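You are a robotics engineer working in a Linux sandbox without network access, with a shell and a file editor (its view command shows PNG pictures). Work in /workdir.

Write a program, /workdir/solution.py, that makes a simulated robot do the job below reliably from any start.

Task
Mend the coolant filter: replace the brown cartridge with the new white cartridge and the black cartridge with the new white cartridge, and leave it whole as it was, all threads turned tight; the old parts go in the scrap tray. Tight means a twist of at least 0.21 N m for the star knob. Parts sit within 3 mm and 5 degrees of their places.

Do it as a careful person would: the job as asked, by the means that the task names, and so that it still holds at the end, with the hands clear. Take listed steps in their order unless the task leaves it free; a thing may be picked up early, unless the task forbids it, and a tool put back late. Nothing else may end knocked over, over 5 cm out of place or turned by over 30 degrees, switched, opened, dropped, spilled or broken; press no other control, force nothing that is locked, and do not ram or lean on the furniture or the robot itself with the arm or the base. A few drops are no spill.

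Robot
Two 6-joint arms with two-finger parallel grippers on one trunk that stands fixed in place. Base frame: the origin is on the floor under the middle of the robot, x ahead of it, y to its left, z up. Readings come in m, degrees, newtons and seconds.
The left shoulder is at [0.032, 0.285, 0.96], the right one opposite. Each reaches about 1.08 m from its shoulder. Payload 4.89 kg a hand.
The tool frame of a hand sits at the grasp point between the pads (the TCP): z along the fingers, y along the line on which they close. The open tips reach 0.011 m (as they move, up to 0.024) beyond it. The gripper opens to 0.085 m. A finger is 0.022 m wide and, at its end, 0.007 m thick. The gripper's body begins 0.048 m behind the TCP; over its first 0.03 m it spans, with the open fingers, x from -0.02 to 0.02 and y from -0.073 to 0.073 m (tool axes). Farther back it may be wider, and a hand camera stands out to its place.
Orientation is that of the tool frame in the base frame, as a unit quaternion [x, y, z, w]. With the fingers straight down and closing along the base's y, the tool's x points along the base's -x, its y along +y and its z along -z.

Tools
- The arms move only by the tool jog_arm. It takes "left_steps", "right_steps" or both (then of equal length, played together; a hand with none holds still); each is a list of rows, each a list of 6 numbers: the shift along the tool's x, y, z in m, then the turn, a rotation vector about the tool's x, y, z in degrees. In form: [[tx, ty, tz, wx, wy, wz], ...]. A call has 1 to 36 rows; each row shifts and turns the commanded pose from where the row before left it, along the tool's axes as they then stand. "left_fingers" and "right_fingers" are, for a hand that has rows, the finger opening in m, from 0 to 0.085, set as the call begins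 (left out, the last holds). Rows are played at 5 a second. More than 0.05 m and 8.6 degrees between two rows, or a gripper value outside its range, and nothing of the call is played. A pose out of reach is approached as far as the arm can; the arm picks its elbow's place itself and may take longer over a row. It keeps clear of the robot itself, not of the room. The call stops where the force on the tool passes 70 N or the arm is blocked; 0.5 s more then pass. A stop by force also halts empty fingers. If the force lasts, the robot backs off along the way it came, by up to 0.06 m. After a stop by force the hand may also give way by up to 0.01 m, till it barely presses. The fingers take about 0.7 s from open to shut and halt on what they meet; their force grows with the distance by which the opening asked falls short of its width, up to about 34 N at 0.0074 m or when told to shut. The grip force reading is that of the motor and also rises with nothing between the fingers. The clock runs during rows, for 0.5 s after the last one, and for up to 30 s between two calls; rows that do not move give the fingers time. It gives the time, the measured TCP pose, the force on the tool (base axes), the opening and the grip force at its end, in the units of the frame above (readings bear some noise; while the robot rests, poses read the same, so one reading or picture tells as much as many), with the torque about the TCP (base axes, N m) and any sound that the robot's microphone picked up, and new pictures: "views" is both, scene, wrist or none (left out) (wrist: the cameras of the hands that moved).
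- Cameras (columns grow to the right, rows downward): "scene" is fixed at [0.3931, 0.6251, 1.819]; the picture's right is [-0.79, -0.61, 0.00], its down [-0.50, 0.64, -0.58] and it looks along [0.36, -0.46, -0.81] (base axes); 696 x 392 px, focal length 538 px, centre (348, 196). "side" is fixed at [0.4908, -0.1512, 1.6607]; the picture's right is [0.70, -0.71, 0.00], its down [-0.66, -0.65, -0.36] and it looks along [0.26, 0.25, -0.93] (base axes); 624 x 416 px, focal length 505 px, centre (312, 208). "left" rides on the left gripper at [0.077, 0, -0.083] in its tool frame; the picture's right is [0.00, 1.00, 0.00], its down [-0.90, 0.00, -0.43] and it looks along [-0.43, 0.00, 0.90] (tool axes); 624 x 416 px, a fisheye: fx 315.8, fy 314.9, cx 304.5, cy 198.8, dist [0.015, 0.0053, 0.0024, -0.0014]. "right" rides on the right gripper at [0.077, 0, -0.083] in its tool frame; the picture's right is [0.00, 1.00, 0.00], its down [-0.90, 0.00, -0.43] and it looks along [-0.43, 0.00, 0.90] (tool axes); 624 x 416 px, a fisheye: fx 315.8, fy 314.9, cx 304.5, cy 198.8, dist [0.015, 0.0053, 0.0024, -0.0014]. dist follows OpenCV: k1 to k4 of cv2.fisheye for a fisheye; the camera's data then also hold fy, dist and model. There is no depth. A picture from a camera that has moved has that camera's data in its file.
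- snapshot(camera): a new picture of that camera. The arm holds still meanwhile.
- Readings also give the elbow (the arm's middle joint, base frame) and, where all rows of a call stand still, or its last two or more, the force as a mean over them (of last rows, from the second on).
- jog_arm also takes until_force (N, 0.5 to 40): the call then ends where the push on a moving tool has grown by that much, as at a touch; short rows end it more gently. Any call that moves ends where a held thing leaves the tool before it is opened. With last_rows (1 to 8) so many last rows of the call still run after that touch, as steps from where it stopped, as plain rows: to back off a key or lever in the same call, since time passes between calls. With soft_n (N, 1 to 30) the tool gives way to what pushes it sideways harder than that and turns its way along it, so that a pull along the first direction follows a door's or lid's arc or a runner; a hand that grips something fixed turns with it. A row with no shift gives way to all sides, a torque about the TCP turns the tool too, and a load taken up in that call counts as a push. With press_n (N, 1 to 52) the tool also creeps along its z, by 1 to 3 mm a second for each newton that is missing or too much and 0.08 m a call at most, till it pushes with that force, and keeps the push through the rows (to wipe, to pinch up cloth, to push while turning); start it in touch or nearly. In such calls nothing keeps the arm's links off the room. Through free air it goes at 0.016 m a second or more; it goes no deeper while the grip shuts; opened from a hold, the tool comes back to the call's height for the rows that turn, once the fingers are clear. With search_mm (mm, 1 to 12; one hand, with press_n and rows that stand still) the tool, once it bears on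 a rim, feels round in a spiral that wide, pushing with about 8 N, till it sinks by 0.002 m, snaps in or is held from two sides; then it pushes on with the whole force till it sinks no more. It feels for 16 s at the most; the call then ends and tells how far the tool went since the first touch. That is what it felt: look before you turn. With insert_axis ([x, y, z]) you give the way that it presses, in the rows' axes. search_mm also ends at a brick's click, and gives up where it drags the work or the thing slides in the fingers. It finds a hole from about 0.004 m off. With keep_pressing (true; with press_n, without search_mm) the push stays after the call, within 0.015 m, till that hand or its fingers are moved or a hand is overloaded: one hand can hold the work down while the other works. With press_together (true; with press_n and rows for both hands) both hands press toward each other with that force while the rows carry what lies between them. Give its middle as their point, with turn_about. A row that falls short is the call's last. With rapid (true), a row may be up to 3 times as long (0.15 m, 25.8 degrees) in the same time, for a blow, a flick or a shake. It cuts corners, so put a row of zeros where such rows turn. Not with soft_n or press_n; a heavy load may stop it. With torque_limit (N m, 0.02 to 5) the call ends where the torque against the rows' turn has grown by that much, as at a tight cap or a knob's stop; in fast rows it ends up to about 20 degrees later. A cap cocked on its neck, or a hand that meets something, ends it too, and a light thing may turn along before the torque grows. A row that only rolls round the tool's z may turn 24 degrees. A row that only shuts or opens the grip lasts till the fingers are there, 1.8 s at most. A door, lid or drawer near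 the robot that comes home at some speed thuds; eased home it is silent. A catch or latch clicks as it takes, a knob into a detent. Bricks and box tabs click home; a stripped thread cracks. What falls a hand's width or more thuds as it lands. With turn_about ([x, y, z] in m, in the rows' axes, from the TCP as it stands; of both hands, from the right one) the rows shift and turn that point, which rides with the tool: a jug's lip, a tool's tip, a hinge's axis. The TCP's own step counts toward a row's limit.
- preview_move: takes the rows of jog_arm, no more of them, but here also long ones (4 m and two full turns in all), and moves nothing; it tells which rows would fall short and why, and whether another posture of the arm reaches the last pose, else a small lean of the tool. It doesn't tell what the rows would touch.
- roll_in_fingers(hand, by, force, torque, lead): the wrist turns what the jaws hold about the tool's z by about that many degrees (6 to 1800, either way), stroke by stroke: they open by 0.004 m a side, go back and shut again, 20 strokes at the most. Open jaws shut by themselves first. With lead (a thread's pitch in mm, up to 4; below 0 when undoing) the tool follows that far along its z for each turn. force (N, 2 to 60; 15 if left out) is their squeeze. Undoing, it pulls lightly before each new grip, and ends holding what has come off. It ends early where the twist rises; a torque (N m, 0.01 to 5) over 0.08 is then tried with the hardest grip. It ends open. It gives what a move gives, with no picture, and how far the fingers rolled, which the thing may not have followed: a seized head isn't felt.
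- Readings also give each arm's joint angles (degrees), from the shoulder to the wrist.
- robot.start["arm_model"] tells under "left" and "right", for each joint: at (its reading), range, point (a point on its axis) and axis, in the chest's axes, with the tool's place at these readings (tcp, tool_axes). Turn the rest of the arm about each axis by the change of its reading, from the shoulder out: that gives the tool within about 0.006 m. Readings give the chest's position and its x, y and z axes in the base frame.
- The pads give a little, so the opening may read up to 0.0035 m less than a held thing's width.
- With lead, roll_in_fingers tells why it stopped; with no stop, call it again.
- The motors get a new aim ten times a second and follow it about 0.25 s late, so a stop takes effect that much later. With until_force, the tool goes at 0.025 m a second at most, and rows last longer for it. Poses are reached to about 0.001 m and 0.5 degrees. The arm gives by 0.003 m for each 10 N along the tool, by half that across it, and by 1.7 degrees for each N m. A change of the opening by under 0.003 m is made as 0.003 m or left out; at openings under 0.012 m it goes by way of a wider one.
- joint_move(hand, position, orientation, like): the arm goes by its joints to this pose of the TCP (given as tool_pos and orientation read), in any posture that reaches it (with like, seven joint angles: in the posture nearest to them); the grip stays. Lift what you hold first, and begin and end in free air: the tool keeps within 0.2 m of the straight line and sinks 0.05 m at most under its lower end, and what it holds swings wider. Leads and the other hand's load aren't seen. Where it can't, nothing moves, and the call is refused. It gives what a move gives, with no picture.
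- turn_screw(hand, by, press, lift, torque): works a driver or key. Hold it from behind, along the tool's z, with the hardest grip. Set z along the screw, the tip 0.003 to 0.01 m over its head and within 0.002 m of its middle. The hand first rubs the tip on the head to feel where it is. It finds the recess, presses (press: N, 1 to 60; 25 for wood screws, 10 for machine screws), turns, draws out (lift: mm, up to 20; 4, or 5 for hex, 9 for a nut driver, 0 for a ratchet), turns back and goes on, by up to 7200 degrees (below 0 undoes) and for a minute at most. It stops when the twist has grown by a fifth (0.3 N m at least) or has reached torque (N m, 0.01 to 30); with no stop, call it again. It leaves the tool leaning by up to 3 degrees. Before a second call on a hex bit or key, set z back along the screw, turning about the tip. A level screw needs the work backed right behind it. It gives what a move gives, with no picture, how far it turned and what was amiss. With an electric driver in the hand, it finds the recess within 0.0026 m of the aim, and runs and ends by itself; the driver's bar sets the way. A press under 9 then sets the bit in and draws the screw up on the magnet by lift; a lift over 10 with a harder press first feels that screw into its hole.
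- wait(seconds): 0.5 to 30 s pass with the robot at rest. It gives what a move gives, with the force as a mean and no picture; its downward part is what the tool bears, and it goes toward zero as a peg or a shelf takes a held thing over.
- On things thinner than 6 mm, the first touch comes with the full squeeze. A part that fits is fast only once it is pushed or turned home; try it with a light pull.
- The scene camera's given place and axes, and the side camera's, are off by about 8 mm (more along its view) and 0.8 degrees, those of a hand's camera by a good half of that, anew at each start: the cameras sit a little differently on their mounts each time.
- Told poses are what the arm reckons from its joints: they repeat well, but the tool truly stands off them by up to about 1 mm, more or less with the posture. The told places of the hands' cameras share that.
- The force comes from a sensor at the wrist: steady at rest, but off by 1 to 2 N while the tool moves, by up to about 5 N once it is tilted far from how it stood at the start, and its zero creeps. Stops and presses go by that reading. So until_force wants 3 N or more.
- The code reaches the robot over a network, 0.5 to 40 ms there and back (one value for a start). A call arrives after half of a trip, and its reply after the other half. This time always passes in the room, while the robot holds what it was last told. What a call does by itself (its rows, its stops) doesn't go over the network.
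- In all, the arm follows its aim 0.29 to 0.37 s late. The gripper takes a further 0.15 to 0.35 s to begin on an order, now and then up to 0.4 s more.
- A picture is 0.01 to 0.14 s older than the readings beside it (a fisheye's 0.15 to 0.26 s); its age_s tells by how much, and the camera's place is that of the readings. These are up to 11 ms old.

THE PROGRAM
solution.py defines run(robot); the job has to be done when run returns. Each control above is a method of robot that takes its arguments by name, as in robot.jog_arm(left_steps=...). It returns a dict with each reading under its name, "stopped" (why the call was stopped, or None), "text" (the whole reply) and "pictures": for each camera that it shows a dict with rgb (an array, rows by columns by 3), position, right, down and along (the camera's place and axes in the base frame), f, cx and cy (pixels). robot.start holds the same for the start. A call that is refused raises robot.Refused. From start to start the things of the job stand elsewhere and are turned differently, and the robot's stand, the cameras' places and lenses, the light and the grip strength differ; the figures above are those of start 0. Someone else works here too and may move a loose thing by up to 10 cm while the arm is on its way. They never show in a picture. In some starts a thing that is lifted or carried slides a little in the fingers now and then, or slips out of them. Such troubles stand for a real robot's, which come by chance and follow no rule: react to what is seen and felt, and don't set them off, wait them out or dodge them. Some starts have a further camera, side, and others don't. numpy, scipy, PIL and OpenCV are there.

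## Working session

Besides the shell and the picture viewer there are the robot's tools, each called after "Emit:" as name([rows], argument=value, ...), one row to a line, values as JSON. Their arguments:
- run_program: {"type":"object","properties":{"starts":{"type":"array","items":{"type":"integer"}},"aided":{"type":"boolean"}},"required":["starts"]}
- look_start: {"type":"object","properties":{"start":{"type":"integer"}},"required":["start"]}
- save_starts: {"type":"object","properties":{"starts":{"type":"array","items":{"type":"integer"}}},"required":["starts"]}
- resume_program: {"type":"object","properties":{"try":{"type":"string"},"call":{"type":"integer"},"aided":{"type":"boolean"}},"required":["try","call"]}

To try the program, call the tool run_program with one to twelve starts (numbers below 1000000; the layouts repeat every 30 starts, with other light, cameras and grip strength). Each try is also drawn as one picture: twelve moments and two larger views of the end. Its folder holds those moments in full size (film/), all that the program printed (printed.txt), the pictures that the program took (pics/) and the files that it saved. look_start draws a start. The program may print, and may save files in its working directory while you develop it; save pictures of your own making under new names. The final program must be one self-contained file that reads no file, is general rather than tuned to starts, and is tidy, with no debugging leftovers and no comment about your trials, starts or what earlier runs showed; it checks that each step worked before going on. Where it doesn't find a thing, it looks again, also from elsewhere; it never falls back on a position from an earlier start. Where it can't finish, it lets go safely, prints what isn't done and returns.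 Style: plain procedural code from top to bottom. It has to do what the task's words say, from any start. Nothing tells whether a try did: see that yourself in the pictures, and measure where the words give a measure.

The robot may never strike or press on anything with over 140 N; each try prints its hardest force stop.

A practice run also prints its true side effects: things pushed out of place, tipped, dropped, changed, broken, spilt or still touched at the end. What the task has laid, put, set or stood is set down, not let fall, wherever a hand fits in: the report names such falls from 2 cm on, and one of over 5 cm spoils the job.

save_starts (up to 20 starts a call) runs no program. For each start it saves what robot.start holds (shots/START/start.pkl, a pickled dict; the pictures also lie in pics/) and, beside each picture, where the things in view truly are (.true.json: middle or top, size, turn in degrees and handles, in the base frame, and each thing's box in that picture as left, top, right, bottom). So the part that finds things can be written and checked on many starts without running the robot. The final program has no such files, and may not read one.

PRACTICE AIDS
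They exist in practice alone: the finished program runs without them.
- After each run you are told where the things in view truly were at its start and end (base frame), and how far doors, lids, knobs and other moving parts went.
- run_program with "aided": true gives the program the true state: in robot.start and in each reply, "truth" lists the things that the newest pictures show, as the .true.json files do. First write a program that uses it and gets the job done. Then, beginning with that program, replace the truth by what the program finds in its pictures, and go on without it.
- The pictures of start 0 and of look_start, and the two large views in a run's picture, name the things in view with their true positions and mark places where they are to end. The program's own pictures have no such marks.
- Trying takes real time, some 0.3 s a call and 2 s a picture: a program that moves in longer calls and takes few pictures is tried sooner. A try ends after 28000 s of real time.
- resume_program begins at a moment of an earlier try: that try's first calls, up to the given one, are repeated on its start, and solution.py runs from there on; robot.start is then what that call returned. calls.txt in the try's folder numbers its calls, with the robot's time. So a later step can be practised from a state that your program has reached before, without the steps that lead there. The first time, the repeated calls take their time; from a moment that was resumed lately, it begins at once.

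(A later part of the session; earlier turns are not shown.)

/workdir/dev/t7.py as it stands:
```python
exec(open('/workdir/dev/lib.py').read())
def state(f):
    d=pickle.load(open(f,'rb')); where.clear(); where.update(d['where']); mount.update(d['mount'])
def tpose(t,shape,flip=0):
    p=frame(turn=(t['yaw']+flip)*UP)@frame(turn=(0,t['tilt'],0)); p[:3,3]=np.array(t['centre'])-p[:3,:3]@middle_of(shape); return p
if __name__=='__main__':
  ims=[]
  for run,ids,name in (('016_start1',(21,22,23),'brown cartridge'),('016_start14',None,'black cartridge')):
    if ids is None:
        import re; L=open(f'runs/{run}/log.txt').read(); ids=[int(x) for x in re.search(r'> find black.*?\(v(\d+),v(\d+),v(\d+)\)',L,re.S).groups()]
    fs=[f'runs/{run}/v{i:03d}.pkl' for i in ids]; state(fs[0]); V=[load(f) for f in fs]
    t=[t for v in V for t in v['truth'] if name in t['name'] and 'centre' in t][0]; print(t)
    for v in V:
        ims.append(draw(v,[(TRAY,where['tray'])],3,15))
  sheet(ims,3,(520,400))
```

```bash
cd /workdir; cat src/h_handle.py src/i_job.py
```

```text
# ---------------------------------------------------------------- choosing a grip

# A way to hold a part: the height on its axis, its width there, how far the tips go past that point, the opening
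# to come with, the turns of the hand about the part's axis, its leans away from that axis (degrees), a cost, and how
# far along the part's x the place of the grip lies.
Grip = namedtuple('Grip', 'height width depth opening turns leans cost x', defaults=[0.0, 0.0])
# A grip as taken, with the tool's pose in the part's frame.
Hold = namedtuple('Hold', 'hand grip pose')
# Where a part may go: poses on a fixture (or in the base frame) with their costs, the grips and the lean of the hand
# that will do there, how far above and beside the goal the part is held while the hand takes aim, and which hands.
Target = namedtuple('Target', 'base poses costs grips most_lean above beside hands', defaults=[0.0, HANDS])

SLIGHT = (0, 2, -2, 5, -5, 10, -10, 15, -15)
STEM = Grip(0.073, 0.016, 0.007, 0.04, range(0, 360, 15), (*SLIGHT, 20, -20, 25, -25, 30, -30))
BODY = Grip(0.042, 0.042, 0.014, 0.062, range(0, 360, 15), range(50, 311, 10))
SQUARE = Grip(0.025, 0.0277, 0.008, 0.046, range(0, 360, 60), (0,))
FLATS = SQUARE._replace(leans=(*SLIGHT, *range(20, 341, 10)))
LOBES = Grip(0.025, 0.031, 0.009, 0.05, range(30, 360, 60), range(30, 331, 10))
NECK = Grip(0.005, 0.016, 0.008, 0.032, range(0, 360, 30), range(90, 271, 10), 1.0)
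FOOT = Grip(0.006, 0.042, 0.006, 0.056, range(0, 360, 15), range(130, 231, 10), 2.0)
BOSSES = [Grip(0.018, 0.034, 0.006, 0.048, (60, 90, 120, 240, 270, 300), SLIGHT, 6.0, x) for x in (-0.032, 0.032)]
PLATE = Grip(0.005, 0.058, 0.0035, 0.078, (0, 180), (*SLIGHT, 25, -25, 35, -35))
UNDERSIDE = PLATE._replace(depth=0.008, leans=range(150, 211, 10))
GIVING = [PLATE._replace(depth=0.018, turns=[turn], leans=[225], x=x) for turn, x in ((0, 0.025), (180, -0.025))]
TAKING = [PLATE._replace(depth=0.018, turns=[turn], leans=[45], x=x) for turn, x in ((0, 0.025), (180, -0.025))]

SIDE_ON = (70, 80, 90, 100, 260, 270, 280, 290)
CRAMPED = {grip: [grip._replace(height=height, opening=grip.width + 0.01, leans=SIDE_ON, cost=4.0) for height in heights]
           for grip, heights in ((FLATS, (0.025, 0.019, 0.014)), (LOBES, (0.025, 0.019, 0.014)), (STEM, (0.078,)),
                                 (BODY, (0.015, 0.032, 0.05)))}
GRIPS = {KNOB: (FLATS, LOBES, NECK, *CRAMPED[FLATS], *CRAMPED[LOBES]), LID: (PLATE, UNDERSIDE, *BOSSES),
         **dict.fromkeys((WHITE, BROWN, BLACK), (STEM, BODY, FOOT, *CRAMPED[STEM], *CRAMPED[BODY]))}
DRAW_OUT = {KNOB: 0.0, LID: 0.012, WHITE: 0.07, BROWN: 0.07, BLACK: 0.07}


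def grasps(name, grip):
    """The tool poses of a grip in the part's frame; a leaning hand grips less deep, so that its tips stay clear."""
    found = []
    for turn in grip.turns:
        for lean in grip.leans:
            pose = frame((grip.x, 0, grip.height), turn * UP) @ frame(turn=(0, 180 + lean, 0))
            depth = grip.depth - 0.011 * np.sin(np.radians(tilt(where[name] @ pose)))
            found.append(pose @ frame((depth - fingertip(grip.width)) * UP))
    return np.array(found)


def strain(name, hand, grip, poses, heights, most_lean, costs=0.0):
    """Costs of tool poses, with how awkward they are added; infinite where they are out of reach or have no room."""
    stretch, roll, normal = posture(hand, lifted(poses, DRAW_OUT[SHAPES[name]]))
    lean = 180 - tilt(poses)
    sideways = np.abs(np.sum(normal * poses[:, :3, 2], 1))
    fine = (stretch < FULL_STRETCH + 0.015) & (np.abs(roll) < FULL_ROLL) & (lean < most_lean) & (sideways < 0.75)
    reach = 3 * stretch + 30 * np.maximum(stretch - 0.79, 0) + 200 * np.maximum(stretch - FULL_STRETCH, 0)
    fine &= wrist_sunk(heights[2], hand, poses) < 0
    costs = np.where(fine, costs + lean / 6 + (roll / 100) ** 2 + reach, np.inf)
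    crowding, shortlist = np.full(len(poses), np.inf), np.argsort(costs)[:min(fine.sum(), 800)]
    touch, graze = (sunk(height, poses[shortlist], hand_points(grip.opening, grip.width)) for height in heights[:2])
    crowding[shortlist] = np.where(touch < 0.003, 500 * np.clip(graze, 0, 0.02), np.inf)
    return costs + crowding


def plan(name, target, hold=None):
    """The easiest hold and goal for a part, or None. With a hold given, only the goal is chosen."""
    goals = where[target.base] @ target.poses if target.base else target.poses
    heights, best, choice = [obstacles(name, margin) for margin in (0.0, 0.004, 0.06)], np.inf, None
    for hand, grip in [hold[:2]] if hold else [(hand, grip) for hand in target.hands for grip in target.grips]:
        poses = hold.pose[None] if hold else grasps(name, grip)
        taking = np.zeros(1) if hold else strain(name, hand, grip, where[name] @ poses, heights, 52, grip.cost)
        for k in np.argsort(taking):
            if taking[k] + np.min(target.costs, initial=np.inf) >= best:
                break
            ends, start = goals @ poses[k], where[name] @ poses[k]
            turning = np.abs(posture(hand, ends)[1] - posture(hand, start)[1]) / 100
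            total = strain(name, hand, grip, ends, heights, target.most_lean, taking[k] + target.costs + turning)
            if total.min() < best:
                best, choice = total.min(), (Hold(hand, grip, poses[k]), goals[np.argmin(total)])
    return choice


def tipped_turns(name, angle):
    """The part, tipped from how it lies till it has the given tilt, and turned to all sides."""
    spin = np.degrees(np.arctan2(where[name][2, 1], -where[name][2, 0]))
    return ALL_TURNS @ frame(turn=(0, angle, 0)) @ frame(turn=spin * UP)


def table_target(name, turns):
    return Target(None, *free_places(name, turns), GRIPS[SHAPES[name]], 65, 0.02)


def way_to_table(name, angle, hold, onward):
    """A hold and a target for laying a part down at a tilt, such that the next grip can right it or bring it onward."""
    target, now = table_target(name, tipped_turns(name, angle)), where[name]
    for _ in range(12):
        choice = plan(name, target, hold)
        if not choice:
            break
        where[name] = goal = choice[1]
        following = table_target(name, tipped_turns(name, angle - 90)) if angle and name != 'lid' else onward
        good = following is None or plan(name, following)
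        where[name] = now
        if good:
            return choice[0], target
        alike = np.linalg.norm(target.poses[:, :3, 2:] - goal[:3, 2:], axis=1) < [0.7, 0.07]
        target = target._replace(costs=np.where(alike.all(1), np.inf, target.costs))
    return None


# ---------------------------------------------------------------- picking and placing

def holding(hold):
    return abs(reading(hold.hand, 'gripper_width') - hold.grip.width) < 0.005


def track(name, hold):
    where[name] = tool(hold.hand) @ np.linalg.inv(hold.pose)


def lower(hand, depth, force=4):
    """Go down by a depth, the last stretch slowly, but stop at a touch. Returns how far it fell short."""
    end = tool(hand)[2, 3] - depth
    down = -UP @ tool(hand)[:3, :3]
    fast = int(max(depth - 0.01, 0) / 0.005)
    steps = [0.005] * fast + [(depth - 0.005 * fast) / 7] * 7
    play(hand, [[*(step * down).tolist(), 0.0, 0.0, 0.0] for step in steps], until_force=force)
    return tool(hand)[2, 3] - end


def line_up(hand, goal, point=(0, 0, 0)):
    """Bring the tool to a pose, and one of its points to within a fraction of a millimetre of where that has it."""
    reachable, point = within_reach(hand, goal), np.array(point)
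    stopped = move(hand, [nudged(reachable, np.r_[apply(goal, point) - apply(reachable, point), 0, 0, 0])], 0.02)
    for _ in range(4):
        miss = (apply(goal, point) - apply(tool(hand), point)) * [1, 1, 0]
        if stopped or np.linalg.norm(miss) < 0.0004:
            break
        stopped = shift(hand, miss)


def let_go(hold):
    set_fingers(hold.hand, hold.grip.opening)
    move(hold.hand, [within_reach(hold.hand, lifted(tool(hold.hand), 0.035))], 0.02)


def lift_clear(name, hold, height):
    """Draw a held part straight up, gently. False if it is held back or lost."""
    stopped = move(hold.hand, [within_reach(hold.hand, lifted(tool(hold.hand), height))], 0.005, until_force=8)
    track(name, hold)
    return not stopped and holding(hold)


def take(name, hold):
    """Close a hand on a part. True if it holds it."""
    hand = hold.hand
    travel(hand, lifted(where[name] @ hold.pose, 0.045), fingers=hold.grip.opening)
    if not see_again(name, hand):
        return False
    goal = where[name] @ hold.pose
    line_up(hand, lifted(goal, 0.025))
    if not move(hand, [within_reach(hand, goal)], 0.005, until_force=6):
        set_fingers(hand, 0.0)
        if holding(hold):
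            return True
    let_go(hold)
    find(name)
    return False


def pick_up(name, hold):
    """Take a part and lift it off what it rests on. True if it comes along."""
    if not take(name, hold):
        return False
    height = 0.014 + DRAW_OUT[SHAPES[name]] * rides_on(name, 'housing')
    if lift_clear(name, hold, height):
        return True
    if holding(hold):
        lower(hold.hand, height)
    let_go(hold)
    find(name)
    return False


def grip_as_seen(name, hold, view):
    """The hold, corrected for how the picture shows the part in the fingers."""
    shape, now = SHAPES[name], tool(hold.hand)
    believed, freedom = now @ np.linalg.inv(hold.pose), (0.001, 0.001, 0.002, 1.0, 1.0, 1.0)
    fits = [refine(shape, lifted(believed, -slide), [view], freedom) for slide in (0, 0.005, 0.01, 0.015)]
    ratings = [quality(shape, pose, [view]) - 4 * gap(pose, believed) for pose in fits]
    where[name] = fits[np.argmax(ratings)] if max(ratings) > 0.2 else believed
    return hold._replace(pose=np.linalg.inv(where[name]) @ now)


def carry(name, hold, target):
    """Carry a part to near its goal and aim afresh from there. Returns the hold and the goal, or None if it is let go."""
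    hand, base = hold.hand, target.base
    for attempt in range(4):
        choice = plan(name, target, hold)
        if not choice:
            break
        goal = choice[1]
        travel(hand, lifted(goal @ frame((0, np.copysign(target.beside, -goal[0, 1]), 0)) @ hold.pose, target.above), name)
        if not holding(hold):
            break
        view = look(hand)
        hold = grip_as_seen(name, hold, view)
        if not base:
            return hold, goal
        before = where[base]
        lost = not confirm(base, [view]) and attempt == 0
        track(name, hold)
        if lost:
            survey([base], name, hand)
            track(name, hold)
        elif about_the_same(where[base], before):
            return hold, where[base] @ np.linalg.inv(before) @ goal
    if holding(hold):
        put_on_table(name, hold)
    else:
        print(f'The {name} has slipped out of the fingers.')
        let_go(hold)
        find(name)
    return None


def set_down(name, hold, goal):
    """Lower a part till it bears on something, let go, and look how it has come to rest."""
    line_up(hold.hand, lifted(goal @ hold.pose, 0.012))
    if lower(hold.hand, 0.026) < 0.002 and lift_clear(name, hold, 0.03):
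        kept_clear.append((SHAPES[name], goal))
        put_on_table(name, hold)
        return
    let_go(hold)
    where[name] = goal
    see_again(name, hold.hand)


def put_on_table(name, hold=None, onward=None):
    """Put a part on a free place of the table, as near to upright as one grip can bring it."""
    angles = (0, 180) if name == 'lid' else (0, 90, 180)
    hold_and_target = next(filter(None, (way_to_table(name, angle, hold, onward) for angle in angles)), None)
    if not hold_and_target:
        raise Trouble(f'there is no way to take the {name} to a free place')
    if hold or pick_up(name, hold_and_target[0]):
        aim = carry(name, *hold_and_target)
        if aim:
            set_down(name, *aim)


def fetch(name, target):
    """Take a part and carry it to near a goal. Returns the hold and the goal, or None if it takes another go."""
    choice = plan(name, target)
    if not choice:
        put_on_table(name, onward=target)
    elif pick_up(name, choice[0]):
        return carry(name, choice[0], target)
    return None


def hand_over(name, given, taken):
    """Pass a held part to the other hand. Returns the hold that has it then."""
    grasp, back = where[name] @ taken.pose, frame((0, 0, -0.09))
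    out_at_work.discard(given.hand)
    travel(taken.hand, grasp @ back, fingers=0.085)
    out_at_work.add(given.hand)
    if not move(taken.hand, [grasp], 0.005, until_force=6):
        set_fingers(taken.hand, 0.0)
    keeper, other = (taken, given) if holding(taken) else (given, taken)
    set_fingers(other.hand, 0.085)
    move(other.hand, [tool(other.hand) @ back], 0.015)
    return keeper


def turn_lid_over():
    """Right the lid: one hand holds it up on end, the other takes it by its top side and lays it down."""
    meetings = []
    for hand, side in zip(HANDS, (90, -90)):
        on_end = frame((middle('housing')[0] - 0.06, 0.0, 0.98), (side, 0, 0)) @ turned((90, -90))
        meetings.append(Target(None, on_end, 0.0, GIVING, 50, 0.0, hands=[hand]))
    aim = fetch('lid', next((target for target in meetings if plan('lid', target)), meetings[0]))
    if aim:
        given, grip = aim[0], TAKING[int(where['lid'][2, 0] < 0)]
        taken = Hold(HANDS[given.hand == 'left'], grip, grasps('lid', grip)[0])
        put_on_table('lid', hand_over('lid', given, taken))


def insert(hold, goal, depth):
    """Lower a part by a depth into or onto its seat, feeling round for the way in if it catches. True if it is in."""
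    hand, home = hold.hand, goal @ hold.pose
    line_up(hand, lifted(home, depth + 0.006), np.linalg.inv(hold.pose)[:3, 3])
    lower(hand, depth + 0.01, 9)
    if tool(hand)[2, 3] > home[2, 3] + 0.003 and holding(hold):
        play(hand, [STILL] * 3, press_n=6, search_mm=3, insert_axis=(-UP @ tool(hand)[:3, :3]).tolist())
        lower(hand, max(tool(hand)[2, 3] - home[2, 3], 0) + 0.004)
    return holding(hold) and tool(hand)[2, 3] < home[2, 3] + depth / 2


def bring_home(name, target, depth):
    """Fetch a part and lower it onto its seat, aiming anew where it will not go in. Returns the hold, or None."""
    aim = fetch(name, target)
    for _ in range(3):
        if not aim:
            return None
        hold, goal = aim
        if insert(hold, goal, depth):
            where[name] = goal
            return hold
        lift_clear(name, hold, 0.012)
        aim = carry(name, hold, target)
    if aim:
        put_on_table(name, aim[0])
    return None


# ---------------------------------------------------------------- turning the knobs

TRIES = 10
STROKE_END, TIGHT = 150, 0.42


def on_stud(name):
    return any(sits_at(name, seat, slack=0.012) for seat in KNOB_SEATS)


def stroke(hand, end, pace, **options):
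    """Shut on a knob and turn it till the wrist has the given roll, following the thread."""
    degrees = end - wrist_roll(hand)
    return twist(hand, degrees, PITCH * degrees / 360, pace, 0.0, **options)


def back_stroke(hand, end, rise=0.0):
    """Open, and roll by whole lobes of the knob toward the given roll."""
    twist(hand, np.trunc((end - wrist_roll(hand)) / 60) * 60, rise, fingers=SQUARE.opening)


def run_up(name, hold):
    """Turn a gripped knob till a light pull finds it free, and lift it off. True if it is off and still held."""
    hand = hold.hand
    for _ in range(16):
        idle = pull(hand)
        stroke(hand, STROKE_END, 23.5)
        shift(hand, 0.0035 * UP)
        fast = pull(hand) > idle + 2.5
        shift(hand, -0.0035 * UP)
        if not fast and holding(hold):
            if lift_clear(name, hold, 0.012):
                return True
            lower(hand, 0.008)
        if not holding(hold):
            break
        back_stroke(hand, -FULL_ROLL)
    return False


def tighten(hand):
    """Turn a knob on in small steps while the wrist feels it resist. True once it is tight."""
    for step in range(25):
        twist(hand, -3)
        felt = reading(hand, 'ft_torque')[2]
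        if felt >= TIGHT or wrist_roll(hand) < -FULL_ROLL or (step > 2 and felt < 0.08):
            break
    return felt >= TIGHT


def run_down(name, hold):
    """Screw a held knob from the start of its thread down onto the lid. True once it is tight."""
    hand = hold.hand
    level, lowest = tool(hand)[2, 3], (where[name] @ hold.pose)[2, 3] - THREAD_LENGTH + 0.001
    for _ in range(14):
        roll = wrist_roll(hand)
        if stroke(hand, -STROKE_END, 12, torque_limit=0.15) and holding(hold) and tighten(hand):
            return True
        if not holding(hold):
            break
        level += PITCH * (wrist_roll(hand) - roll) / 360
        back_stroke(hand, FULL_ROLL, max(level, lowest) - tool(hand)[2, 3])
    return False


# ---------------------------------------------------------------- the steps of the job

def take_stock():
    """Find the housing, the tray and the stand, and what is on them."""
    survey(FIXTURES)
    where['lid'] = where['housing'] @ LID_SEAT
    where.update({name: where['housing'] @ seat for name, seat in zip(KNOBS, KNOB_SEATS)})
    where.update({name: where['stand'] @ socket for name, socket in zip(WHITES, SOCKETS)})
    for hand, name in ('right', 'tray'), ('left', 'stand'):
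        confirm(name, calibrate(hand))


def take_off(name):
    """Stand the lid or a knob on the table; a knob on a stud is unscrewed first."""
    for _ in range(TRIES):
        if name in KNOBS and on_stud(name):
            hand, poses = nearer_hand(middle(name)), grasps(name, SQUARE)
            hold = Hold(hand, SQUARE, poses[np.argmin(np.abs(posture(hand, where[name] @ poses)[1] + 120))])
            if not take(name, hold):
                continue
            if run_up(name, hold):
                put_on_table(name, hold)
            else:
                let_go(hold)
                find(name)
        else:
            put_on_table(name)
        if stands_on_table(name):
            return
    raise Trouble(f'the {name} cannot be taken off')


def open_housing():
    """Take off the knobs, leaving the best place on the table for the lid, and then the lid."""
    choice = plan('lid', table_target('lid', ALL_TURNS))
    kept_clear[:] = [(LID, choice[1])] if choice else []
    for knob in KNOBS:
        take_off(knob)
    kept_clear.clear()
    take_off('lid')


def tell_old_cartridges():
    """The bores that hold the brown cartridge and the black one, told by their colours."""
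    for roll in (0, 60, -60):
        views = [look_at(nearer_hand(middle('housing')), middle('housing'), 0.93, roll)]
        if not confirm('housing', views):
            survey(['housing'])
            continue
        brown, black = ([quality(shape, where['housing'] @ bore, views, others()) for bore in BORES] for shape in (BROWN, BLACK))
        first = int(np.argmax(brown))
        if min(brown[first], black[1 - first]) > 0.15:
            where['brown cartridge'], where['black cartridge'] = (where['housing'] @ BORES[k] for k in (first, 1 - first))
            return BORES[first], BORES[1 - first]
    raise Trouble('the old cartridges are not seen in the housing')


def tray_target(name):
    """Places to stand on the tray's floor: room to the walls and to the other cartridge is good, the middle is not."""
    floor = np.uint8(height_map(others(name)) < TABLE + TRAY_FLOOR + 0.001)
    goals = lifted(laid_out(name, np.eye(4)[None], middle('tray'), 0.07, 0.005), TRAY_FLOOR)
    places = goals[:, :2, 3]
    room = cv2.distanceTransform(floor, cv2.DIST_L2, 5)[cells(places)] * CELL - SHAPES[name][0].corner
    costs = (10 * np.linalg.norm(places - middle(name)[:2], axis=1) - 400 * np.minimum(room, 0.018)
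             - 40 * np.linalg.norm(places - middle('tray')[:2], axis=1))
    chosen = [k for k in best_distinct(goals, -costs, 24, 0.012) if room[k] > 0.008]
    goals = (np.linalg.inv(where['tray']) @ goals[chosen, None] @ ALL_TURNS).reshape(-1, 4, 4)
    return Target('tray', goals, np.repeat(costs[chosen], len(ALL_TURNS)), GRIPS[SHAPES[name]], 55, 0.04)


def in_tray(name):
    return rides_on(name, 'tray') and middle(name)[2] < TABLE + 0.052


def scrap(name):
    """Set an old cartridge down in the tray. One that has slipped in there is set down anew if a hand can get at it."""
    for _ in range(TRIES):
        target = tray_target(name)
        if in_tray(name) and not (plan(name, target) or way_to_table(name, 0, None, target)):
            return
        aim = fetch(name, target)
        if aim:
            set_down(name, *aim)
            if in_tray(name):
                return
    if not in_tray(name):
        raise Trouble(f'the {name} is not in the tray')


def fit(name, seat, target, depth):
    """Put a cartridge into its bore or the lid onto its studs."""
    for _ in range(TRIES):
        if name == 'lid' and tilt(where[name]) > 135:
            turn_lid_over()
            continue
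        hold = bring_home(name, target, depth)
        if hold:
            let_go(hold)
            is_seated(name, seat, hold.hand)
        if sits_at(name, seat):
            return
    raise Trouble(f'the {name} is not in its place')


def replace(old, new, bore):
    scrap(old)
    fit(new, bore, Target('housing', bore @ ALL_TURNS, 0.0, (STEM,), 35, BORE_DEPTH + 0.015), BORE_DEPTH)


def put_lid_back():
    target = Target('housing', LID_SEAT[None], 0.0, (PLATE,), 20, STUD_HEIGHT + 0.015, 0.09)
    fit('lid', LID_SEAT, target, STUD_HEIGHT)


def screw_on(name, seat):
    """Set a knob on its stud, run it down and tighten it; one that does not come tight on its seat is started anew."""
    target = Target('housing', lifted(seat, THREAD_LENGTH) @ ALL_TURNS, 0.0, (SQUARE,), 3, 0.022)
    for _ in range(TRIES):
        if on_stud(name):
            take_off(name)
        hold = bring_home(name, target, 0.007)
        if hold:
            tight = run_down(name, hold)
            track(name, hold)
            where[name] = frame((where['housing'] @ seat)[:3, 3], heading(where[name]) * UP)
            let_go(hold)
            if is_seated(name, seat, hold.hand) and tight:
                return
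    raise Trouble(f'the {name} is not tight on its stud')


def clear_hands():
    """Set down whatever is still held, and take both hands away."""
    for hand in sorted(HANDS, key=lambda hand: hand not in out_at_work):
        width = reading(hand, 'gripper_width')
        if width > 0.005 and reading(hand, 'gripper_force') > 5:
            lower(hand, tool(hand)[2, 3] - TABLE - 0.02)
            set_fingers(hand, min(width + 0.02, 0.085))
        withdraw(hand)


def run(robot):
    link.update(robot=robot, reply=robot.start)
    for memory in (where, kept_clear, out_at_work, just_found):
        memory.clear()
    bare.fill(False)
    mount.update(left=np.eye(4), right=np.eye(4))
    to_do = ['open the housing', 'replace the brown cartridge', 'replace the black cartridge', 'put the lid back',
             'tighten the first knob', 'tighten the second knob']
    try:
        take_stock()
        open_housing()
        bores = tell_old_cartridges()
        to_do.pop(0)
        for old, new, bore in zip(('brown cartridge', 'black cartridge'), WHITES, bores):
            replace(old, new, bore)
            to_do.pop(0)
        put_lid_back()
        to_do.pop(0)
        for knob, seat in zip(KNOBS, KNOB_SEATS):
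            screw_on(knob, seat)
            to_do.pop(0)
        print('The filter is mended.')
    except (Trouble, robot.Refused) as trouble:
        print(f'Stopped: {trouble}. Not done: {", ".join(to_do)}.')
    clear_hands()
```

```bash
cd /workdir; cat dev/log.py dev/flip.py dev/drop.py; awk '$1+0>0' runs/023_start35/log.txt | head -0; grep -n "" runs/023_start35/log.txt | tail -70 | cut -c1-220
```

```text
# ---- DEV instrumentation
import pickle as _pk, time as _time, functools as _ft, traceback as _tb
_D = {'n': 0, 'depth': 0, 'calls': 0}
def _t(): return f"{link['reply'].get('t', 0):6.1f} c{_D['calls']} " + '.' * _D['depth']
def _ps(p): return f"[{p[0,3]:.4f} {p[1,3]:.4f} {p[2,3]:.4f} y{heading(p):.1f} t{tilt(p):.1f}]"
def _s(a):
    if isinstance(a, np.ndarray): return _ps(a) if a.shape == (4, 4) else (str(a.round(4)) if a.size < 7 else f'<{len(a)}>')
    if isinstance(a, Hold): return f'{a.hand[0]}:{a.grip.width}:{_ps(a.pose)}'
    if isinstance(a, Target): return f'T:{a.base}:{len(a.poses)}'
    if isinstance(a, dict): return f"v{a.get('id')}"
    if isinstance(a, (list, tuple)): return '(' + ','.join(_s(x) for x in a[:3]) + ')' if not (len(a) and isinstance(a[0], (Solid, Grip))) else 'shape'
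    if isinstance(a, float): return f'{a:.4f}'
    return '' if callable(a) else str(a)
def _truth(name):
    key = {'first knob': 'knob', 'second knob': 'knob', WHITES[0]: 'white', WHITES[1]: 'white'}.get(name, name)
    ts = [t for t in _D.get('truth', []) if key in t['name'] and 'centre' in t]
    if not ts or name not in where: return ''
    m = apply(where[name], UP * {KNOB: 0.0155, LID: 0.013, HOUSING: 0.053, TRAY: 0.019, STAND: 0.009}.get(SHAPES[name], 0.041))
    t = min(ts, key=lambda t: np.linalg.norm(m - t['centre']))
    return f" ERR {((m - t['centre']) * 1000).round(1)} Ty{t['yaw']} Tt{t['tilt']}"
def _wrap(n, enter=False):
    f = globals()[n]
    def g(*a, **k):
        if enter: print(_t(), '>', n, *map(_s, a), flush=True); _D['depth'] += 1
        _D['q'] = []; t0 = _time.process_time()
        try: r = f(*a, **k)
        finally:
            if enter: _D['depth'] -= 1
        nm = a[0] if a and isinstance(a[0], str) and a[0] in SHAPES else None
        if not enter or r is not None and n != 'survey': print(_t(), '<' if enter else '', n, *([] if enter else [_s(x) for x in a[:2]]), '=', _s(r), (_ps(where[nm]) + _truth(nm)) if nm in where and n not in ('plan','best_fit') else '', 'q', *_D['q'][:4], f'cpu{_time.process_time() - t0:.1f}', flush=True)
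        return r
    globals()[n] = g
_q = quality
def quality(*a, **k):
    r = _q(*a, **k); _D.setdefault('q', []).append(f'{r:.2f}'); return r
_look = look
def look(hand):
    v = _look(hand); _D['n'] += 1; v['id'] = _D['n']; r = link['reply']; _D['truth'] = r.get('truth', [])
    _pk.dump({**r, 'where': dict(where), 'mount': dict(mount)}, open(f"v{_D['n']:03d}.pkl", 'wb'))
    return v
_play = play
def play(hand, rows, fingers=None, **o):
    w0 = reading(hand, 'gripper_width'); r = _play(hand, rows, fingers, **o); _D['calls'] += (len(rows) + 35) // 36; R = link['reply']
    extra = [l for l in R['text'].split('\n') if not l.startswith(('left', 'right', 'chest', 't:', 'stopped', 'truth', 'pic', 'taken')) and l.strip() and 'views' not in o]
    if r or extra or (o and 'views' not in o) or _D.get('loud'):
        print(_t(), hand[0], len(rows), {k: v for k, v in o.items() if k != 'insert_axis'}, _ps(tool(hand)), 'F', reading(hand, 'force'), 'Tz', reading(hand, 'ft_torque')[2], 'w', reading(hand, 'gripper_width'), (r or '')[:100], *[e[:200] for e in extra], flush=True)
    return r
_pull = pull
def pull(hand): _D['calls'] += 1; return _pull(hand)
for _n in 'survey calibrate inspect find take carry set_down put_on_table take_off scrap fit screw_on insert is_seated tighten run_up run_down'.split(): _wrap(_n, True)
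for _n in 'confirm best_fit plan grip_as_seen pull lower lift_clear'.split(): _wrap(_n)
_run = run
def run(robot):
    import sys, io
    class Tee(io.TextIOBase):
        def write(s, x): _f.write(x); _f.flush(); return len(x)
    _f = open('log.txt', 'w'); old = sys.stdout; sys.stdout = Tee()
    try: _run(robot)
    except Exception: _tb.print_exc(file=sys.stdout); old.write(_tb.format_exc()[-500:])
    finally: sys.stdout = old
    L = open('log.txt').read().split('\n')
    print(*[l[:110] for l in L if l and not l.lstrip()[:1].isdigit()][-6:], sep=' | ')

# ---- DEV: flip the lid on its back by a reverse hand-over, then go straight to putting it back
for _n in 'hand_over turn_lid_over'.split(): _wrap(_n, True)
def open_housing():
    global GIVING, TAKING
    for knob in KNOBS: take_off(knob)
    take_off('lid')
    G, T = GIVING, TAKING
    GIVING = [g._replace(depth=0.0035) for g in T]
    for hand, side in zip(HANDS, (-90, 90)):
        on_end = frame((middle('housing')[0] - 0.06, 0.0, 0.98), (side, 0, 0)) @ turned((90, -90))
        target = Target(None, on_end, 0.0, GIVING, 50, 0.0, hands=[hand])
        if plan('lid', target): break
    aim = fetch('lid', target)
    grip = G[int(where['lid'][2, 0] > 0)]
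    _D['loud'] = True
    put_on_table('lid', hand_over('lid', aim[0], Hold(HANDS[aim[0].hand == 'left'], grip, grasps('lid', grip)[0])))
    GIVING = G
    put_lid_back()
    raise Trouble('test over')

# ---- DEV forced drops
_R = {'rng': None, 'done': {}, 'armed': None, 'P': 0.45}
_travel = travel
def travel(hand, goal, load=None, **o):
    if _R['rng'] is None: _R['rng'] = np.random.default_rng(int(_time.time() * 1000) % 100000)
    n = _R['done'].get(load, 0)
    if load and n < (2 if load in KNOBS or load == 'lid' else 1) and gap(goal, tool(hand)) > 0.04 and _R['rng'].random() < _R['P']:
        _R['done'][load] = n + 1
        for other in out_at_work - {hand}: withdraw(other)
        _R['armed'] = load
    return _travel(hand, goal, load, **o)
_play2 = play
def play(hand, rows, fingers=None, **o):
    if not _R['armed']: return _play2(hand, rows, fingers, **o)
    name, _R['armed'] = _R['armed'], None
    k = int(_R['rng'].uniform(0.05, 0.8) * len(rows)); w = reading(hand, 'gripper_width')
    if k: _play2(hand, rows[:k])
    r = _play2(hand, rows[k:k + 4], min(w + 0.012, 0.085))
    print(_t(), 'FORCED DROP', name, _ps(tool(hand)), flush=True)
    _play2(hand, [STILL], 0.0)
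    return 'dropped'
121: 385.1 c166  > hand_over lid l:0.058:[-0.0413 0.0001 0.0216 y-0.2 t134.6] r:0.058:[0.0189 0.0000 -0.0011 y0.0 t45.0]
122: 389.1 c167 . r 14 {} [0.8297 -0.0625 1.0264 y-89.8 t135.5] F [1.9, 0.8, 1.8] Tz 0.18 w 0.0851 
123: 393.3 c168 . r 18 {'until_force': 6} [0.8297 -0.0013 0.9632 y-89.9 t135.5] F [2.1, 0.8, 1.4] Tz 0.2 w 0.0851 
124: 395.6 c169 . r 1 {} [0.8296 -0.0016 0.9632 y-89.9 t135.5] F [0.9, 0.5, 1.9] Tz 0.21 w 0.058 
125: 396.9 c170 . l 1 {} [0.8297 0.0228 1.0225 y89.7 t134.9] F [-2.4, -0.2, -2.8] Tz 0.25 w 0.0851 
126: 398.9 c171 . l 7 {} [0.8299 0.0867 1.0854 y89.7 t134.9] F [-2.5, -0.1, -3.0] Tz 0.25 w 0.0851 
127: 398.9 c171  < hand_over = r:0.058:[0.0189 0.0000 -0.0011 y0.0 t45.0] [0.8296 0.0007 0.9813 y-92.1 t90.5] ERR [ 0.6 -0.3  0.1] Ty-65.0 Tt90 q cpu0.2
128: 398.9 c171  > put_on_table lid r:0.058:[0.0189 0.0000 -0.0011 y0.0 t45.0]
129: 398.9 c171 .  plan lid T:None:173 = None  q cpu0.1
130: 398.9 c171 .  plan lid T:None:174 = (r:0.058:[0.0189 0.0000 -0.0011 y0.0 t45.0],[0.7496 0.1337 0.7633 y90.0 t180.0])  q cpu0.1
131: 398.9 c171 . > carry lid r:0.058:[0.0189 0.0000 -0.0011 y0.0 t45.0] T:None:174
132: 398.9 c171 ..  plan lid T:None:174 = (r:0.058:[0.0189 0.0000 -0.0011 y0.0 t45.0],[0.7496 0.1337 0.7633 y90.0 t180.0])  q cpu0.1
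133: 406.3 c172 .. l 16 {} [0.5501 0.3610 1.0292 y-171.4 t179.7] F [-0.6, -0.6, 0.5] Tz 0.0 w 0.0851 
134: 413.6 c173 .. r 28 {} [0.7503 0.1511 0.7860 y90.0 t135.2] F [1.8, 0.9, 1.6] Tz 0.17 w 0.058 
135: 414.4 c174 .. r 1 {'views': 'wrist'} [0.7503 0.1510 0.7859 y90.0 t135.2] F [1.9, 0.8, 1.7] Tz 0.17 w 0.058 
136: 414.4 c174 ..  grip_as_seen lid r:0.058:[0.0189 0.0000 -0.0011 y0.0 t45.0] = r:0.058:[0.0194 0.0003 -0.0042 y-0.0 t44.5] [0.7500 0.1316 0.7816 y90.0 t179.7] ERR [ 0.  -0.3 -2.4] Ty90.0 Tt180 q 0.52 0.54 0.50 0.46 cp
137: 414.4 c174 . < carry = (r:0.058:[0.0194 0.0003 -0.0042 y-0.0 t44.5],[0.7496 0.1337 0.7633 y90.0 t180.0]) [0.7500 0.1316 0.7816 y90.0 t179.7] ERR [ 0.  -0.3 -2.4] Ty90.0 Tt180 q 0.52 0.54 0.50 0.46 cpu0.6
138: 414.4 c174 . > set_down lid r:0.058:[0.0194 0.0003 -0.0042 y-0.0 t44.5] [0.7496 0.1337 0.7633 y90.0 t180.0]
139: 415.6 c175 .. r 1 {} [0.7499 0.1536 0.7794 y90.0 t135.2] F [1.5, 0.7, 1.7] Tz 0.15 w 0.058 
140: 416.5 c176 .. r 1 {} [0.7498 0.1536 0.7793 y90.0 t135.2] F [1.6, 0.7, 1.8] Tz 0.16 w 0.058 
141: 417.3 c177 .. r 1 {} [0.7501 0.1525 0.7795 y90.0 t135.2] F [1.5, 1.1, 1.5] Tz 0.16 w 0.058 
142: 418.2 c178 .. r 1 {} [0.7503 0.1542 0.7790 y90.0 t135.2] F [1.4, 1.0, 1.6] Tz 0.14 w 0.058 
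143: 419.0 c179 .. r 1 {} [0.7494 0.1529 0.7791 y90.0 t135.2] F [1.3, 0.8, 1.6] Tz 0.13 w 0.058 
144: 420.4 c180 .. r 10 {'until_force': 4} [0.7505 0.1528 0.7685 y90.1 t135.1] F [1.9, 1.1, 2.0] Tz 0.21 w 0.058 stopped in row 5 (right hand): the force on the tool changed by as much as was asked; the commanded 
145: 420.4 c180 ..  lower right 0.0260 = 0.0154  q cpu0.0
146: 422.6 c181 .. r 1 {} [0.7499 0.1526 0.7677 y90.1 t135.6] F [1.7, 0.8, 1.3] Tz 0.17 w 0.0784 
147: 423.7 c182 .. r 2 {} [0.7496 0.1526 0.8020 y90.1 t135.6] F [1.7, 1.1, 1.4] Tz 0.15 w 0.0784 
148: 424.5 c183 .. r 1 {'views': 'wrist'} [0.7497 0.1526 0.8025 y90.1 t135.6] F [2.0, 0.9, 1.3] Tz 0.18 w 0.0784 
149: 424.5 c183 ..  confirm lid (v21) = True [0.7497 0.1345 0.7629 y90.0 t180.0] ERR [ 0.7  0.5 -3.1] Ty90.0 Tt180 q 0.64 cpu0.1
150: 424.5 c183  > fit lid [0.0000 0.0000 0.0820 y0.0 t0.0] T:housing:1 0.0240
151: 424.5 c183 . > turn_lid_over
152: 424.5 c183 ..  plan lid T:None:2 = (l:0.058:[0.0188 0.0000 -0.0012 y0.0 t45.0],[0.8317 0.0000 0.9800 y-45.0 t90.0])  q cpu0.1
153: 424.5 c183 ..  plan lid T:None:2 = (l:0.058:[0.0188 0.0000 -0.0012 y0.0 t45.0],[0.8317 0.0000 0.9800 y-45.0 t90.0])  q cpu0.1
154: 424.5 c183 .. > take lid l:0.058:[0.0188 0.0000 -0.0012 y0.0 t45.0]
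155: 429.5 c184 ... r 19 {} [0.5507 -0.3605 1.0288 y171.1 t179.4] F [0.3, 0.1, 0.5] Tz -0.01 w 0.0784 
156: 433.1 c185 ... l 14 {} [0.7498 0.1539 0.8089 y90.1 t134.9] F [2.7, 0.6, 2.9] Tz 0.28 w 0.0784 
157: 433.9 c186 ... l 1 {'views': 'wrist'} [0.7495 0.1540 0.8088 y90.3 t135.0] F [2.9, 0.4, 3.3] Tz 0.3 w 0.0784 
158: 433.9 c186 ...  confirm lid (v22) = True [0.7500 0.1322 0.7639 y90.1 t180.0] ERR [ 1.  -1.8 -2.1] Ty90.0 Tt180 q 0.64 cpu0.1
159: 435.1 c187 ... l 1 {} [0.7499 0.1506 0.7906 y90.3 t135.0] F [2.8, 0.3, 2.6] Tz 0.29 w 0.0784 
160: 435.9 c188 ... l 1 {} [0.7505 0.1513 0.7906 y90.3 t135.0] F [2.8, 0.1, 3.2] Tz 0.28 w 0.0784 
161: 436.8 c189 ... l 1 {} [0.7498 0.1504 0.7903 y90.3 t135.0] F [3.0, 0.3, 2.9] Tz 0.29 w 0.0784 
162: 437.6 c190 ... l 1 {} [0.7495 0.1514 0.7907 y90.3 t135.0] F [2.9, 0.1, 2.9] Tz 0.29 w 0.0784 
163: 438.5 c191 ... l 1 {} [0.7503 0.1513 0.7903 y90.3 t135.0] F [2.7, 0.3, 3.0] Tz 0.28 w 0.0784 
164: 440.3 c192 ... l 6 {'until_force': 6} [0.7489 0.1512 0.7657 y89.8 t135.0] F [3.0, 0.4, 3.2] Tz 0.32 w 0.0784 
165: 442.4 c193 ... l 1 {} [0.7490 0.1511 0.7659 y89.9 t135.0] F [3.4, 0.2, 3.2] Tz 0.31 w 0.058 
166: 442.4 c193 .. < take = True [0.7500 0.1322 0.7639 y90.1 t180.0] ERR [ 1.  -1.8 -2.1] Ty90.0 Tt180 q 0.64 cpu0.4
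167: 443.7 c194 .. l 3 {'until_force': 8} [0.7496 0.1507 0.7794 y89.9 t134.9] F [3.1, 0.4, 0.0] Tz 0.32 w 0.058 
168: 443.7 c194 ..  lift_clear lid l:0.058:[0.0188 0.0000 -0.0012 y0.0 t45.0] = True [0.7495 0.1319 0.7782 y89.8 t179.9] ERR [ 0.6 -2.1 12.2] Ty90.0 Tt180 q cpu0.0
169: 443.7 c194 .. > carry lid l:0.058:[0.0188 0.0000 -0.0012 y0.0 t45.0] T:None:2
170: 443.7 c194 ...  plan lid T:None:2 = (l:0.058:[0.0188 0.0000 -0.0012 y0.0 t45.0],[0.8317 0.0000 0.9800 y-45.0 t90.0])  q cpu0.2
171: 448.6 c195 ... l 20 {} [0.8323 0.0019 0.9614 y90.3 t135.0] F [-2.9, 0.1, -5.5] Tz 0.31 w 0.058 
172: 449.5 c196 ... l 1 {'views': 'wrist'} [0.8323 0.0021 0.9613 y90.3 t135.0] F [-2.8, 0.0, -5.1] Tz 0.3 w 0.058 
173: 449.5 c196 ...  grip_as_seen lid l:0.058:[0.0188 0.0000 -0.0012 y0.0 t45.0] = l:0.058:[0.0173 -0.0004 -0.0018 y1.1 t45.0] [0.8330 0.0003 0.9786 y-176.1 t90.0] ERR [ 1.1 -0.7 -0.4] Ty-176.0 Tt90 q 0.46 0.46 0.15 0.16
174: 449.5 c196 .. < carry = (l:0.058:[0.0173 -0.0004 -0.0018 y1.1 t45.0],[0.8317 0.0000 0.9800 y-45.0 t90.0]) [0.8330 0.0003 0.9786 y-176.1 t90.0] ERR [ 1.1 -0.7 -0.4] Ty-176.0 Tt90 q 0.46 0.46 0.15 0.16 cpu0.6
175: 449.5 c196 .. > hand_over lid l:0.058:[0.0173 -0.0004 -0.0018 y1.1 t45.0] r:0.058:[-0.0312 0.0000 0.0112 y-0.0 t135.0]
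176: 453.5 c197 ... r 14 {} [0.8334 -0.0728 1.0729 y-89.6 t135.3] F [1.8, 1.3, 1.7] Tz 0.17 w 0.0851 
177: 457.7 c198 ... r 18 {'until_force': 6} [0.8336 -0.0110 1.0105 y-90.6 t134.8] F [1.8, 0.5, 2.1] Tz 0.18 w 0.0851 
178: 459.8 c199 ... r 1 {} [0.8332 -0.0112 1.0107 y-90.8 t134.8] F [0.6, 0.2, 2.5] Tz 0.21 w 0.058 
179: 461.3 c200 ... l 1 {} [0.8318 0.0014 0.9613 y90.4 t135.0] F [-2.5, -0.1, -2.7] Tz 0.25 w 0.0851 
180: 463.1 c201 ... l 6 {} [0.8314 0.0650 1.0243 y90.3 t134.8] F [-2.3, -0.6, -2.6] Tz 0.24 w 0.0851 
181: 463.1 c201 .. < hand_over = r:0.058:[-0.0312 0.0000 0.0112 y-0.0 t135.0] [0.8330 0.0003 0.9786 y-176.1 t90.0] ERR [ 1.1 -0.7 -0.4] Ty-176.0 Tt90 q cpu0.2
182: 463.1 c201 .. > put_on_table lid r:0.058:[-0.0312 0.0000 0.0112 y-0.0 t135.0]
183: 463.1 c201 ...  plan lid T:None:93 = None  q cpu0.2
184: 463.1 c201 ...  plan lid T:None:96 = None  q cpu0.1
185:Stopped: there is no way to take the lid to a free place. Not done: open the housing, replace the brown cartridge, replace the black cartridge, put the lid back, tighten the first knob, tighten the second knob.
186: 470.5 c202  l 16 {} [0.5509 0.3607 1.0310 y-171.2 t179.8] F [-0.5, -0.9, 0.4] Tz -0.01 w 0.0851 
187: 477.2 c204  r 54 {'until_force': 4} [0.8342 -0.0103 0.8698 y-90.5 t134.8] F [1.4, 0.7, 2.3] Tz 0.15 w 0.058 stopped in row 31 (right hand): the force on the tool changed by as much as was asked; the commanded
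188: 477.2 c204   lower right 0.2498 = 0.1098  q cpu0.0
189: 478.4 c205  r 1 {} [0.8342 -0.0104 0.8698 y-90.5 t134.9] F [1.6, 0.4, 1.7] Tz 0.17 w 0.0787 
190: 482.5 c206  r 17 {} [0.5498 -0.3606 1.0311 y171.3 t179.8] F [0.3, -0.2, 0.8] Tz -0.01 w 0.0784 
```

```bash
cd /workdir; cat dev/bare.py dev/lib.py dev/sub.py; sed -n 1,136p src/c_pictures.py
```

```text
exec(open('/workdir/dev/t7.py').read().split("if __name__")[0])
ims=[]
for arg in sys.argv[1:]:
    run,n=arg.split(':'); bare.fill(False)
    for f in sorted(glob.glob(f'runs/{run}/v*.pkl'))[:int(n)]: state(f); note_bare_table(load(f))
    im=np.zeros((*MAP_SIZE,3),np.uint8); im[bare]=(70,70,70); im[known_table()>0]=(190,190,190); im[front_edge()]=(255,255,0); b=backdrop()-TABLE
    im[...,0]=np.where(b>0,120+b*500,im[...,0]); im[height_map(others())>TABLE+.001]=(0,120,200)
    for x in np.arange(0.4,1.25,0.1): im[int((x-0.35)/CELL),::6]=(0,255,0)
    ims.append(np.ascontiguousarray(im[::-1,::-1]))
sheet(ims,3,(520,360))
import pickle,glob,time,sys
for f in sorted(glob.glob('/workdir/src/*.py')): exec(compile(open(f).read(),f,'exec'))
from PIL import Image
np.set_printoptions(suppress=True,precision=3,linewidth=170)
def load(f):
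    d=pickle.load(open(f,'rb')); h=list(d['pictures'])[0]
    T=np.eye(4); T[:3,:3]=Rotation.from_quat(d[h+'_orientation']).as_matrix(); T[:3,3]=d[h+'_tool_pos']
    v=make_view(h,d['pictures'][h],T,d[h+'_gripper_width']); v['truth']=d.get('truth',[]); v['tool']=T; v['name']=f
    return v
def tp(t): return frame([*t['centre'][:2],t['foot_top_z'][0]],[0,0,t['yaw']])
def tr(v,n): return [tp(t) for t in v['truth'] if n in t['name'] and 'centre' in t]
def draw(v,items,sc=3,crop=None,others=()):
    im=np.clip(255*(v['rgb']/255.)**0.75,0,255).astype(np.uint8); im=cv2.resize(im,None,fx=sc,fy=sc,interpolation=cv2.INTER_CUBIC)
    m=cv2.resize(v['clear'],None,fx=sc,fy=sc); e=cv2.Canny((m>0.5).astype(np.uint8)*255,50,100); im[e>0]=(255,255,0)
    allp=[]
    for i,(s,p) in enumerate(items):
        P,N=seen_edges(v,s,p,[o for j,o in enumerate(items) if j!=i and o[0] is not TRAY]+list(others))
        if len(P)==0: continue
        px=project(v,apply(p,P)); o,w=match_edges(v,px,N,2); allp.append(px)
        for q,a,b in zip(px,o,w): cv2.circle(im,tuple(int(round(c*16)) for c in (q+0.5)*sc-0.5),16,(0,255,0) if abs(a)<0.8 and b>0.2 else (255,0,0),-1,cv2.LINE_AA,4)
    if crop and allp:
        a=np.concatenate(allp); lo=np.maximum(a.min(0)-crop,0); hi=a.max(0)+crop
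        im=im[int(lo[1]*sc):int(hi[1]*sc),int(lo[0]*sc):int(hi[0]*sc)]
    return im
def sheet(ims,cols,cell,out='/workdir/v/a.png'):
    W=Image.new('RGB',(cell[0]*cols,cell[1]*((len(ims)+cols-1)//cols)))
    for i,im in enumerate(ims):
        im=Image.fromarray(im); s=min(cell[0]/im.width,cell[1]/im.height); W.paste(im.resize((int(im.width*s),int(im.height*s)),Image.LANCZOS),(i%cols*cell[0],i//cols*cell[1]))
    W.save(out)
def sub(p,*prs):
    p='/workdir/src/'+p; s=open(p).read()
    for a,b in prs:
        assert a in s,(p,a); s=s.replace(a,b)
    open(p,'w').write(s)
# ---------------------------------------------------------------- pictures

mount = {'left': np.eye(4), 'right': np.eye(4)}


def camera_of(view):
    return view['camera'] @ mount[view['hand']]


def project(view, points, camera=None):
    """Pixels of base-frame points in a fisheye picture."""
    camera = camera_of(view) if camera is None else camera
    local = (points - camera[:3, 3].astype(points.dtype)) @ camera[:3, :3].astype(points.dtype)
    radius = np.hypot(local[..., 0], local[..., 1]) + 1e-9
    angle = np.minimum(np.arctan2(radius, local[..., 2]), 1.5)
    square, (k1, k2, k3, k4) = angle * angle, view['dist']
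    scale = angle * (1 + square * (k1 + square * (k2 + square * (k3 + square * k4)))) / radius
    return local[..., :2] * scale[..., None] * view['focal'] + view['centre']


def sample(image, pixels):
    """Interpolated values at a two-dimensional array of pixels; zero outside the picture."""
    return cv2.remap(image, pixels.astype(np.float32), None, cv2.INTER_LINEAR)


def fingertip(opening):
    """How far the fingertips reach beyond the TCP."""
    return np.sqrt(0.05715 ** 2 - (opening / 2 - 0.005) ** 2) - 0.0329


def finger_mask(view, tool, opening):
    """1 where the picture shows the room, 0 where it shows the gripper or the lens's rim."""
    clear = np.zeros(view['rgb'].shape[:2], np.uint8)
    cv2.circle(clear, view['centre'].astype(int), 340, 1, -1)
    clear[:3] = clear[-3:] = clear[:, :3] = clear[:, -3:] = 0
    inner, tip = opening / 2, fingertip(opening)
    pad = [(0.011, inner, inner + 0.008, tip), (0.011, inner, inner + 0.014, tip - 0.036)]
    lever = [(0.012, inner + 0.004, inner + 0.026, tip - 0.036), (0.02, 0.008, 0.07, -0.062)]
    palm = [(0.034, 0.0, 0.07, -0.062), (0.0, 0.0, 0.07, -0.045)]
    for side in (-1, 1):
        for piece in (pad, lever, palm):
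            points = np.array([(sx * x, side * y, z) for x, *ys, z in piece for y in ys for sx in (-1, 1)])
            chords = points[:, None, None] + (points[None] - points[:, None])[:, :, None] * [[0], [0.25], [0.5]]
            pixels = project(view, apply(tool, chords.reshape(-1, 3)))
            cv2.fillConvexPoly(clear, cv2.convexHull(pixels.astype(np.int32)), 0)
    return cv2.erode(clear, np.ones((5, 5), np.uint8)).astype(np.float32)


def make_view(hand, picture, tool, opening):
    """A picture with its camera, its colours relative to the table's, its gradients and the traits of its surfaces."""
    camera = np.eye(4)
    camera[:3, :3] = Rotation.from_matrix(np.c_[picture['right'], picture['down'], picture['along']]).as_matrix()
    camera[:3, 3] = picture['position']
    view = {'hand': hand, 'camera': camera, 'rgb': np.asarray(picture['rgb']), 'dist': [float(k) for k in picture['dist']],
            'focal': np.float32([picture['f'], picture['fy']]), 'centre': np.float32([picture['cx'], picture['cy']])}
    view['clear'] = finger_mask(view, tool, opening)
    smooth = cv2.GaussianBlur(view['rgb'].astype(np.float32), (0, 0), 0.9)
    shown = smooth[::4, ::4][view['clear'][::4, ::4] > 0]
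    shown = shown[np.ptp(shown, axis=1) < 0.25 * shown.max(1)]
    low, high = np.percentile(shown.sum(1), [60, 85])
    table = np.median(shown[(shown.sum(1) >= low) & (shown.sum(1) <= high)], axis=0)
    view['colour'] = smooth / table
    view['slope'] = [cv2.Sobel(view['colour'], cv2.CV_32F, k, 1 - k, scale=1 / 8) for k in (1, 0)]
    light = view['colour'].mean(2)
    grain = cv2.GaussianBlur(np.hypot(*(slope.mean(2) for slope in view['slope'])), (0, 0), 2) / (light + 0.1)
    view['traits'] = np.dstack([np.log(light + 0.05), -np.diff(view['colour']) / (light[..., None] + 0.15), grain])
    return view


# ---------------------------------------------------------------- fitting a shape to pictures

def seen_edges(view, shape, pose, others):
    """The shape's edge points (in its own frame) that a picture should show, with their normals in the picture."""
    eye = camera_of(view)[:3, 3]
    points, ways = outline(shape, apply(np.linalg.inv(pose), eye))
    pixels = project(view, apply(pose, points))
    along = project(view, apply(pose, points + 0.001 * ways)) - pixels
    keep = (sample(view['clear'], pixels[None])[0] > 0.9) & (np.linalg.norm(along, axis=1) > 0.2)
    keep[keep] = in_sight(apply(pose, points[keep]), eye, [(shape, pose), *others])
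    return points[keep], unit(along[keep][:, ::-1] * [1, -1])


def match_edges(view, pixels, normals, reach):
    """Offset along each normal to the likeliest edge within reach (px), and that edge's weight from 0 to 1."""
    offsets = np.arange(-reach - 1, reach + 1.1, 0.5)
    line = pixels[:, None] + normals[:, None] * offsets[:, None]
    gx, gy = (sample(slope, line) for slope in view['slope'])
    nx, ny = normals[:, :1, None], normals[:, 1:, None]
    across = np.linalg.norm(gx * nx + gy * ny, axis=2)
    strength = (across - 0.7 * np.linalg.norm(gy * nx - gx * ny, axis=2)) * sample(view['clear'], line)
    before, middle, after = across[:, :-2], across[:, 1:-1], across[:, 2:]
    weight = np.clip(strength[:, 1:-1] - 0.006, 0, None) * ((middle > before) & (middle >= after))
    weight = weight / (weight + 0.015)
    best = np.argmax(weight * np.exp(-(offsets[1:-1] / reach) ** 2), axis=1)
    pick = np.arange(len(best)), best
    fine = (before[pick] - after[pick]) / np.minimum(before[pick] - 2 * middle[pick] + after[pick], -1e-9) / 4
    return offsets[1:-1][best] + np.clip(fine, -0.5, 0.5), weight[pick]


def refine(shape, pose, views, freedom, others=(), reaches=(8, 5, 3, 2, 2), calibrate=False):
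    """Move a pose till the shape's edges lie on the pictures' edges.

    freedom is the expected error of the pose (three shifts in m, three turns in degrees). With calibrate, the
    mount of the camera is fitted as well.
    """
    spread = np.r_[freedom, [0.005] * 3 + [0.5] * 3] if calibrate else np.array(freedom, float)
    total = np.zeros(len(spread))
    for reach in reaches:
        slopes, offsets, weights = [], [], []
        for view in views:
            points, normals = seen_edges(view, shape, pose, others)
            if len(points) < 5:
                continue
            pixels = project(view, apply(pose, points))
            columns = []
            for change in np.diag(spread) * 0.01:
                camera = camera_of(view) @ frame(change[6:9], change[9:]) if calibrate else None
                moved = project(view, apply(nudged(pose, change[:6]), points), camera)
                columns.append(np.sum((moved - pixels) * normals, 1) / 0.01)
            offset, weight = match_edges(view, pixels, normals, reach)
            slopes.append(np.array(columns).T), offsets.append(offset), weights.append(weight)
        if not slopes:
            break
        slopes, offsets, weights = np.concatenate(slopes), np.concatenate(offsets), np.concatenate(weights)
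        step = np.zeros(len(spread))
        for width in np.geomspace(reach, 0.25 * reach, 6):
            trust = weights / (1 + ((offsets - slopes @ step) / width) ** 2) ** 2 / 2
            step = np.linalg.solve((slopes.T * trust) @ slopes + np.eye(len(spread)), (slopes.T * trust) @ offsets - total)
        total += step
        change = step * spread
        pose = nudged(pose, change[:6])
        if calibrate:
            mount[views[0]['hand']] = mount[views[0]['hand']] @ frame(change[6:9], change[9:])
    return pose
```

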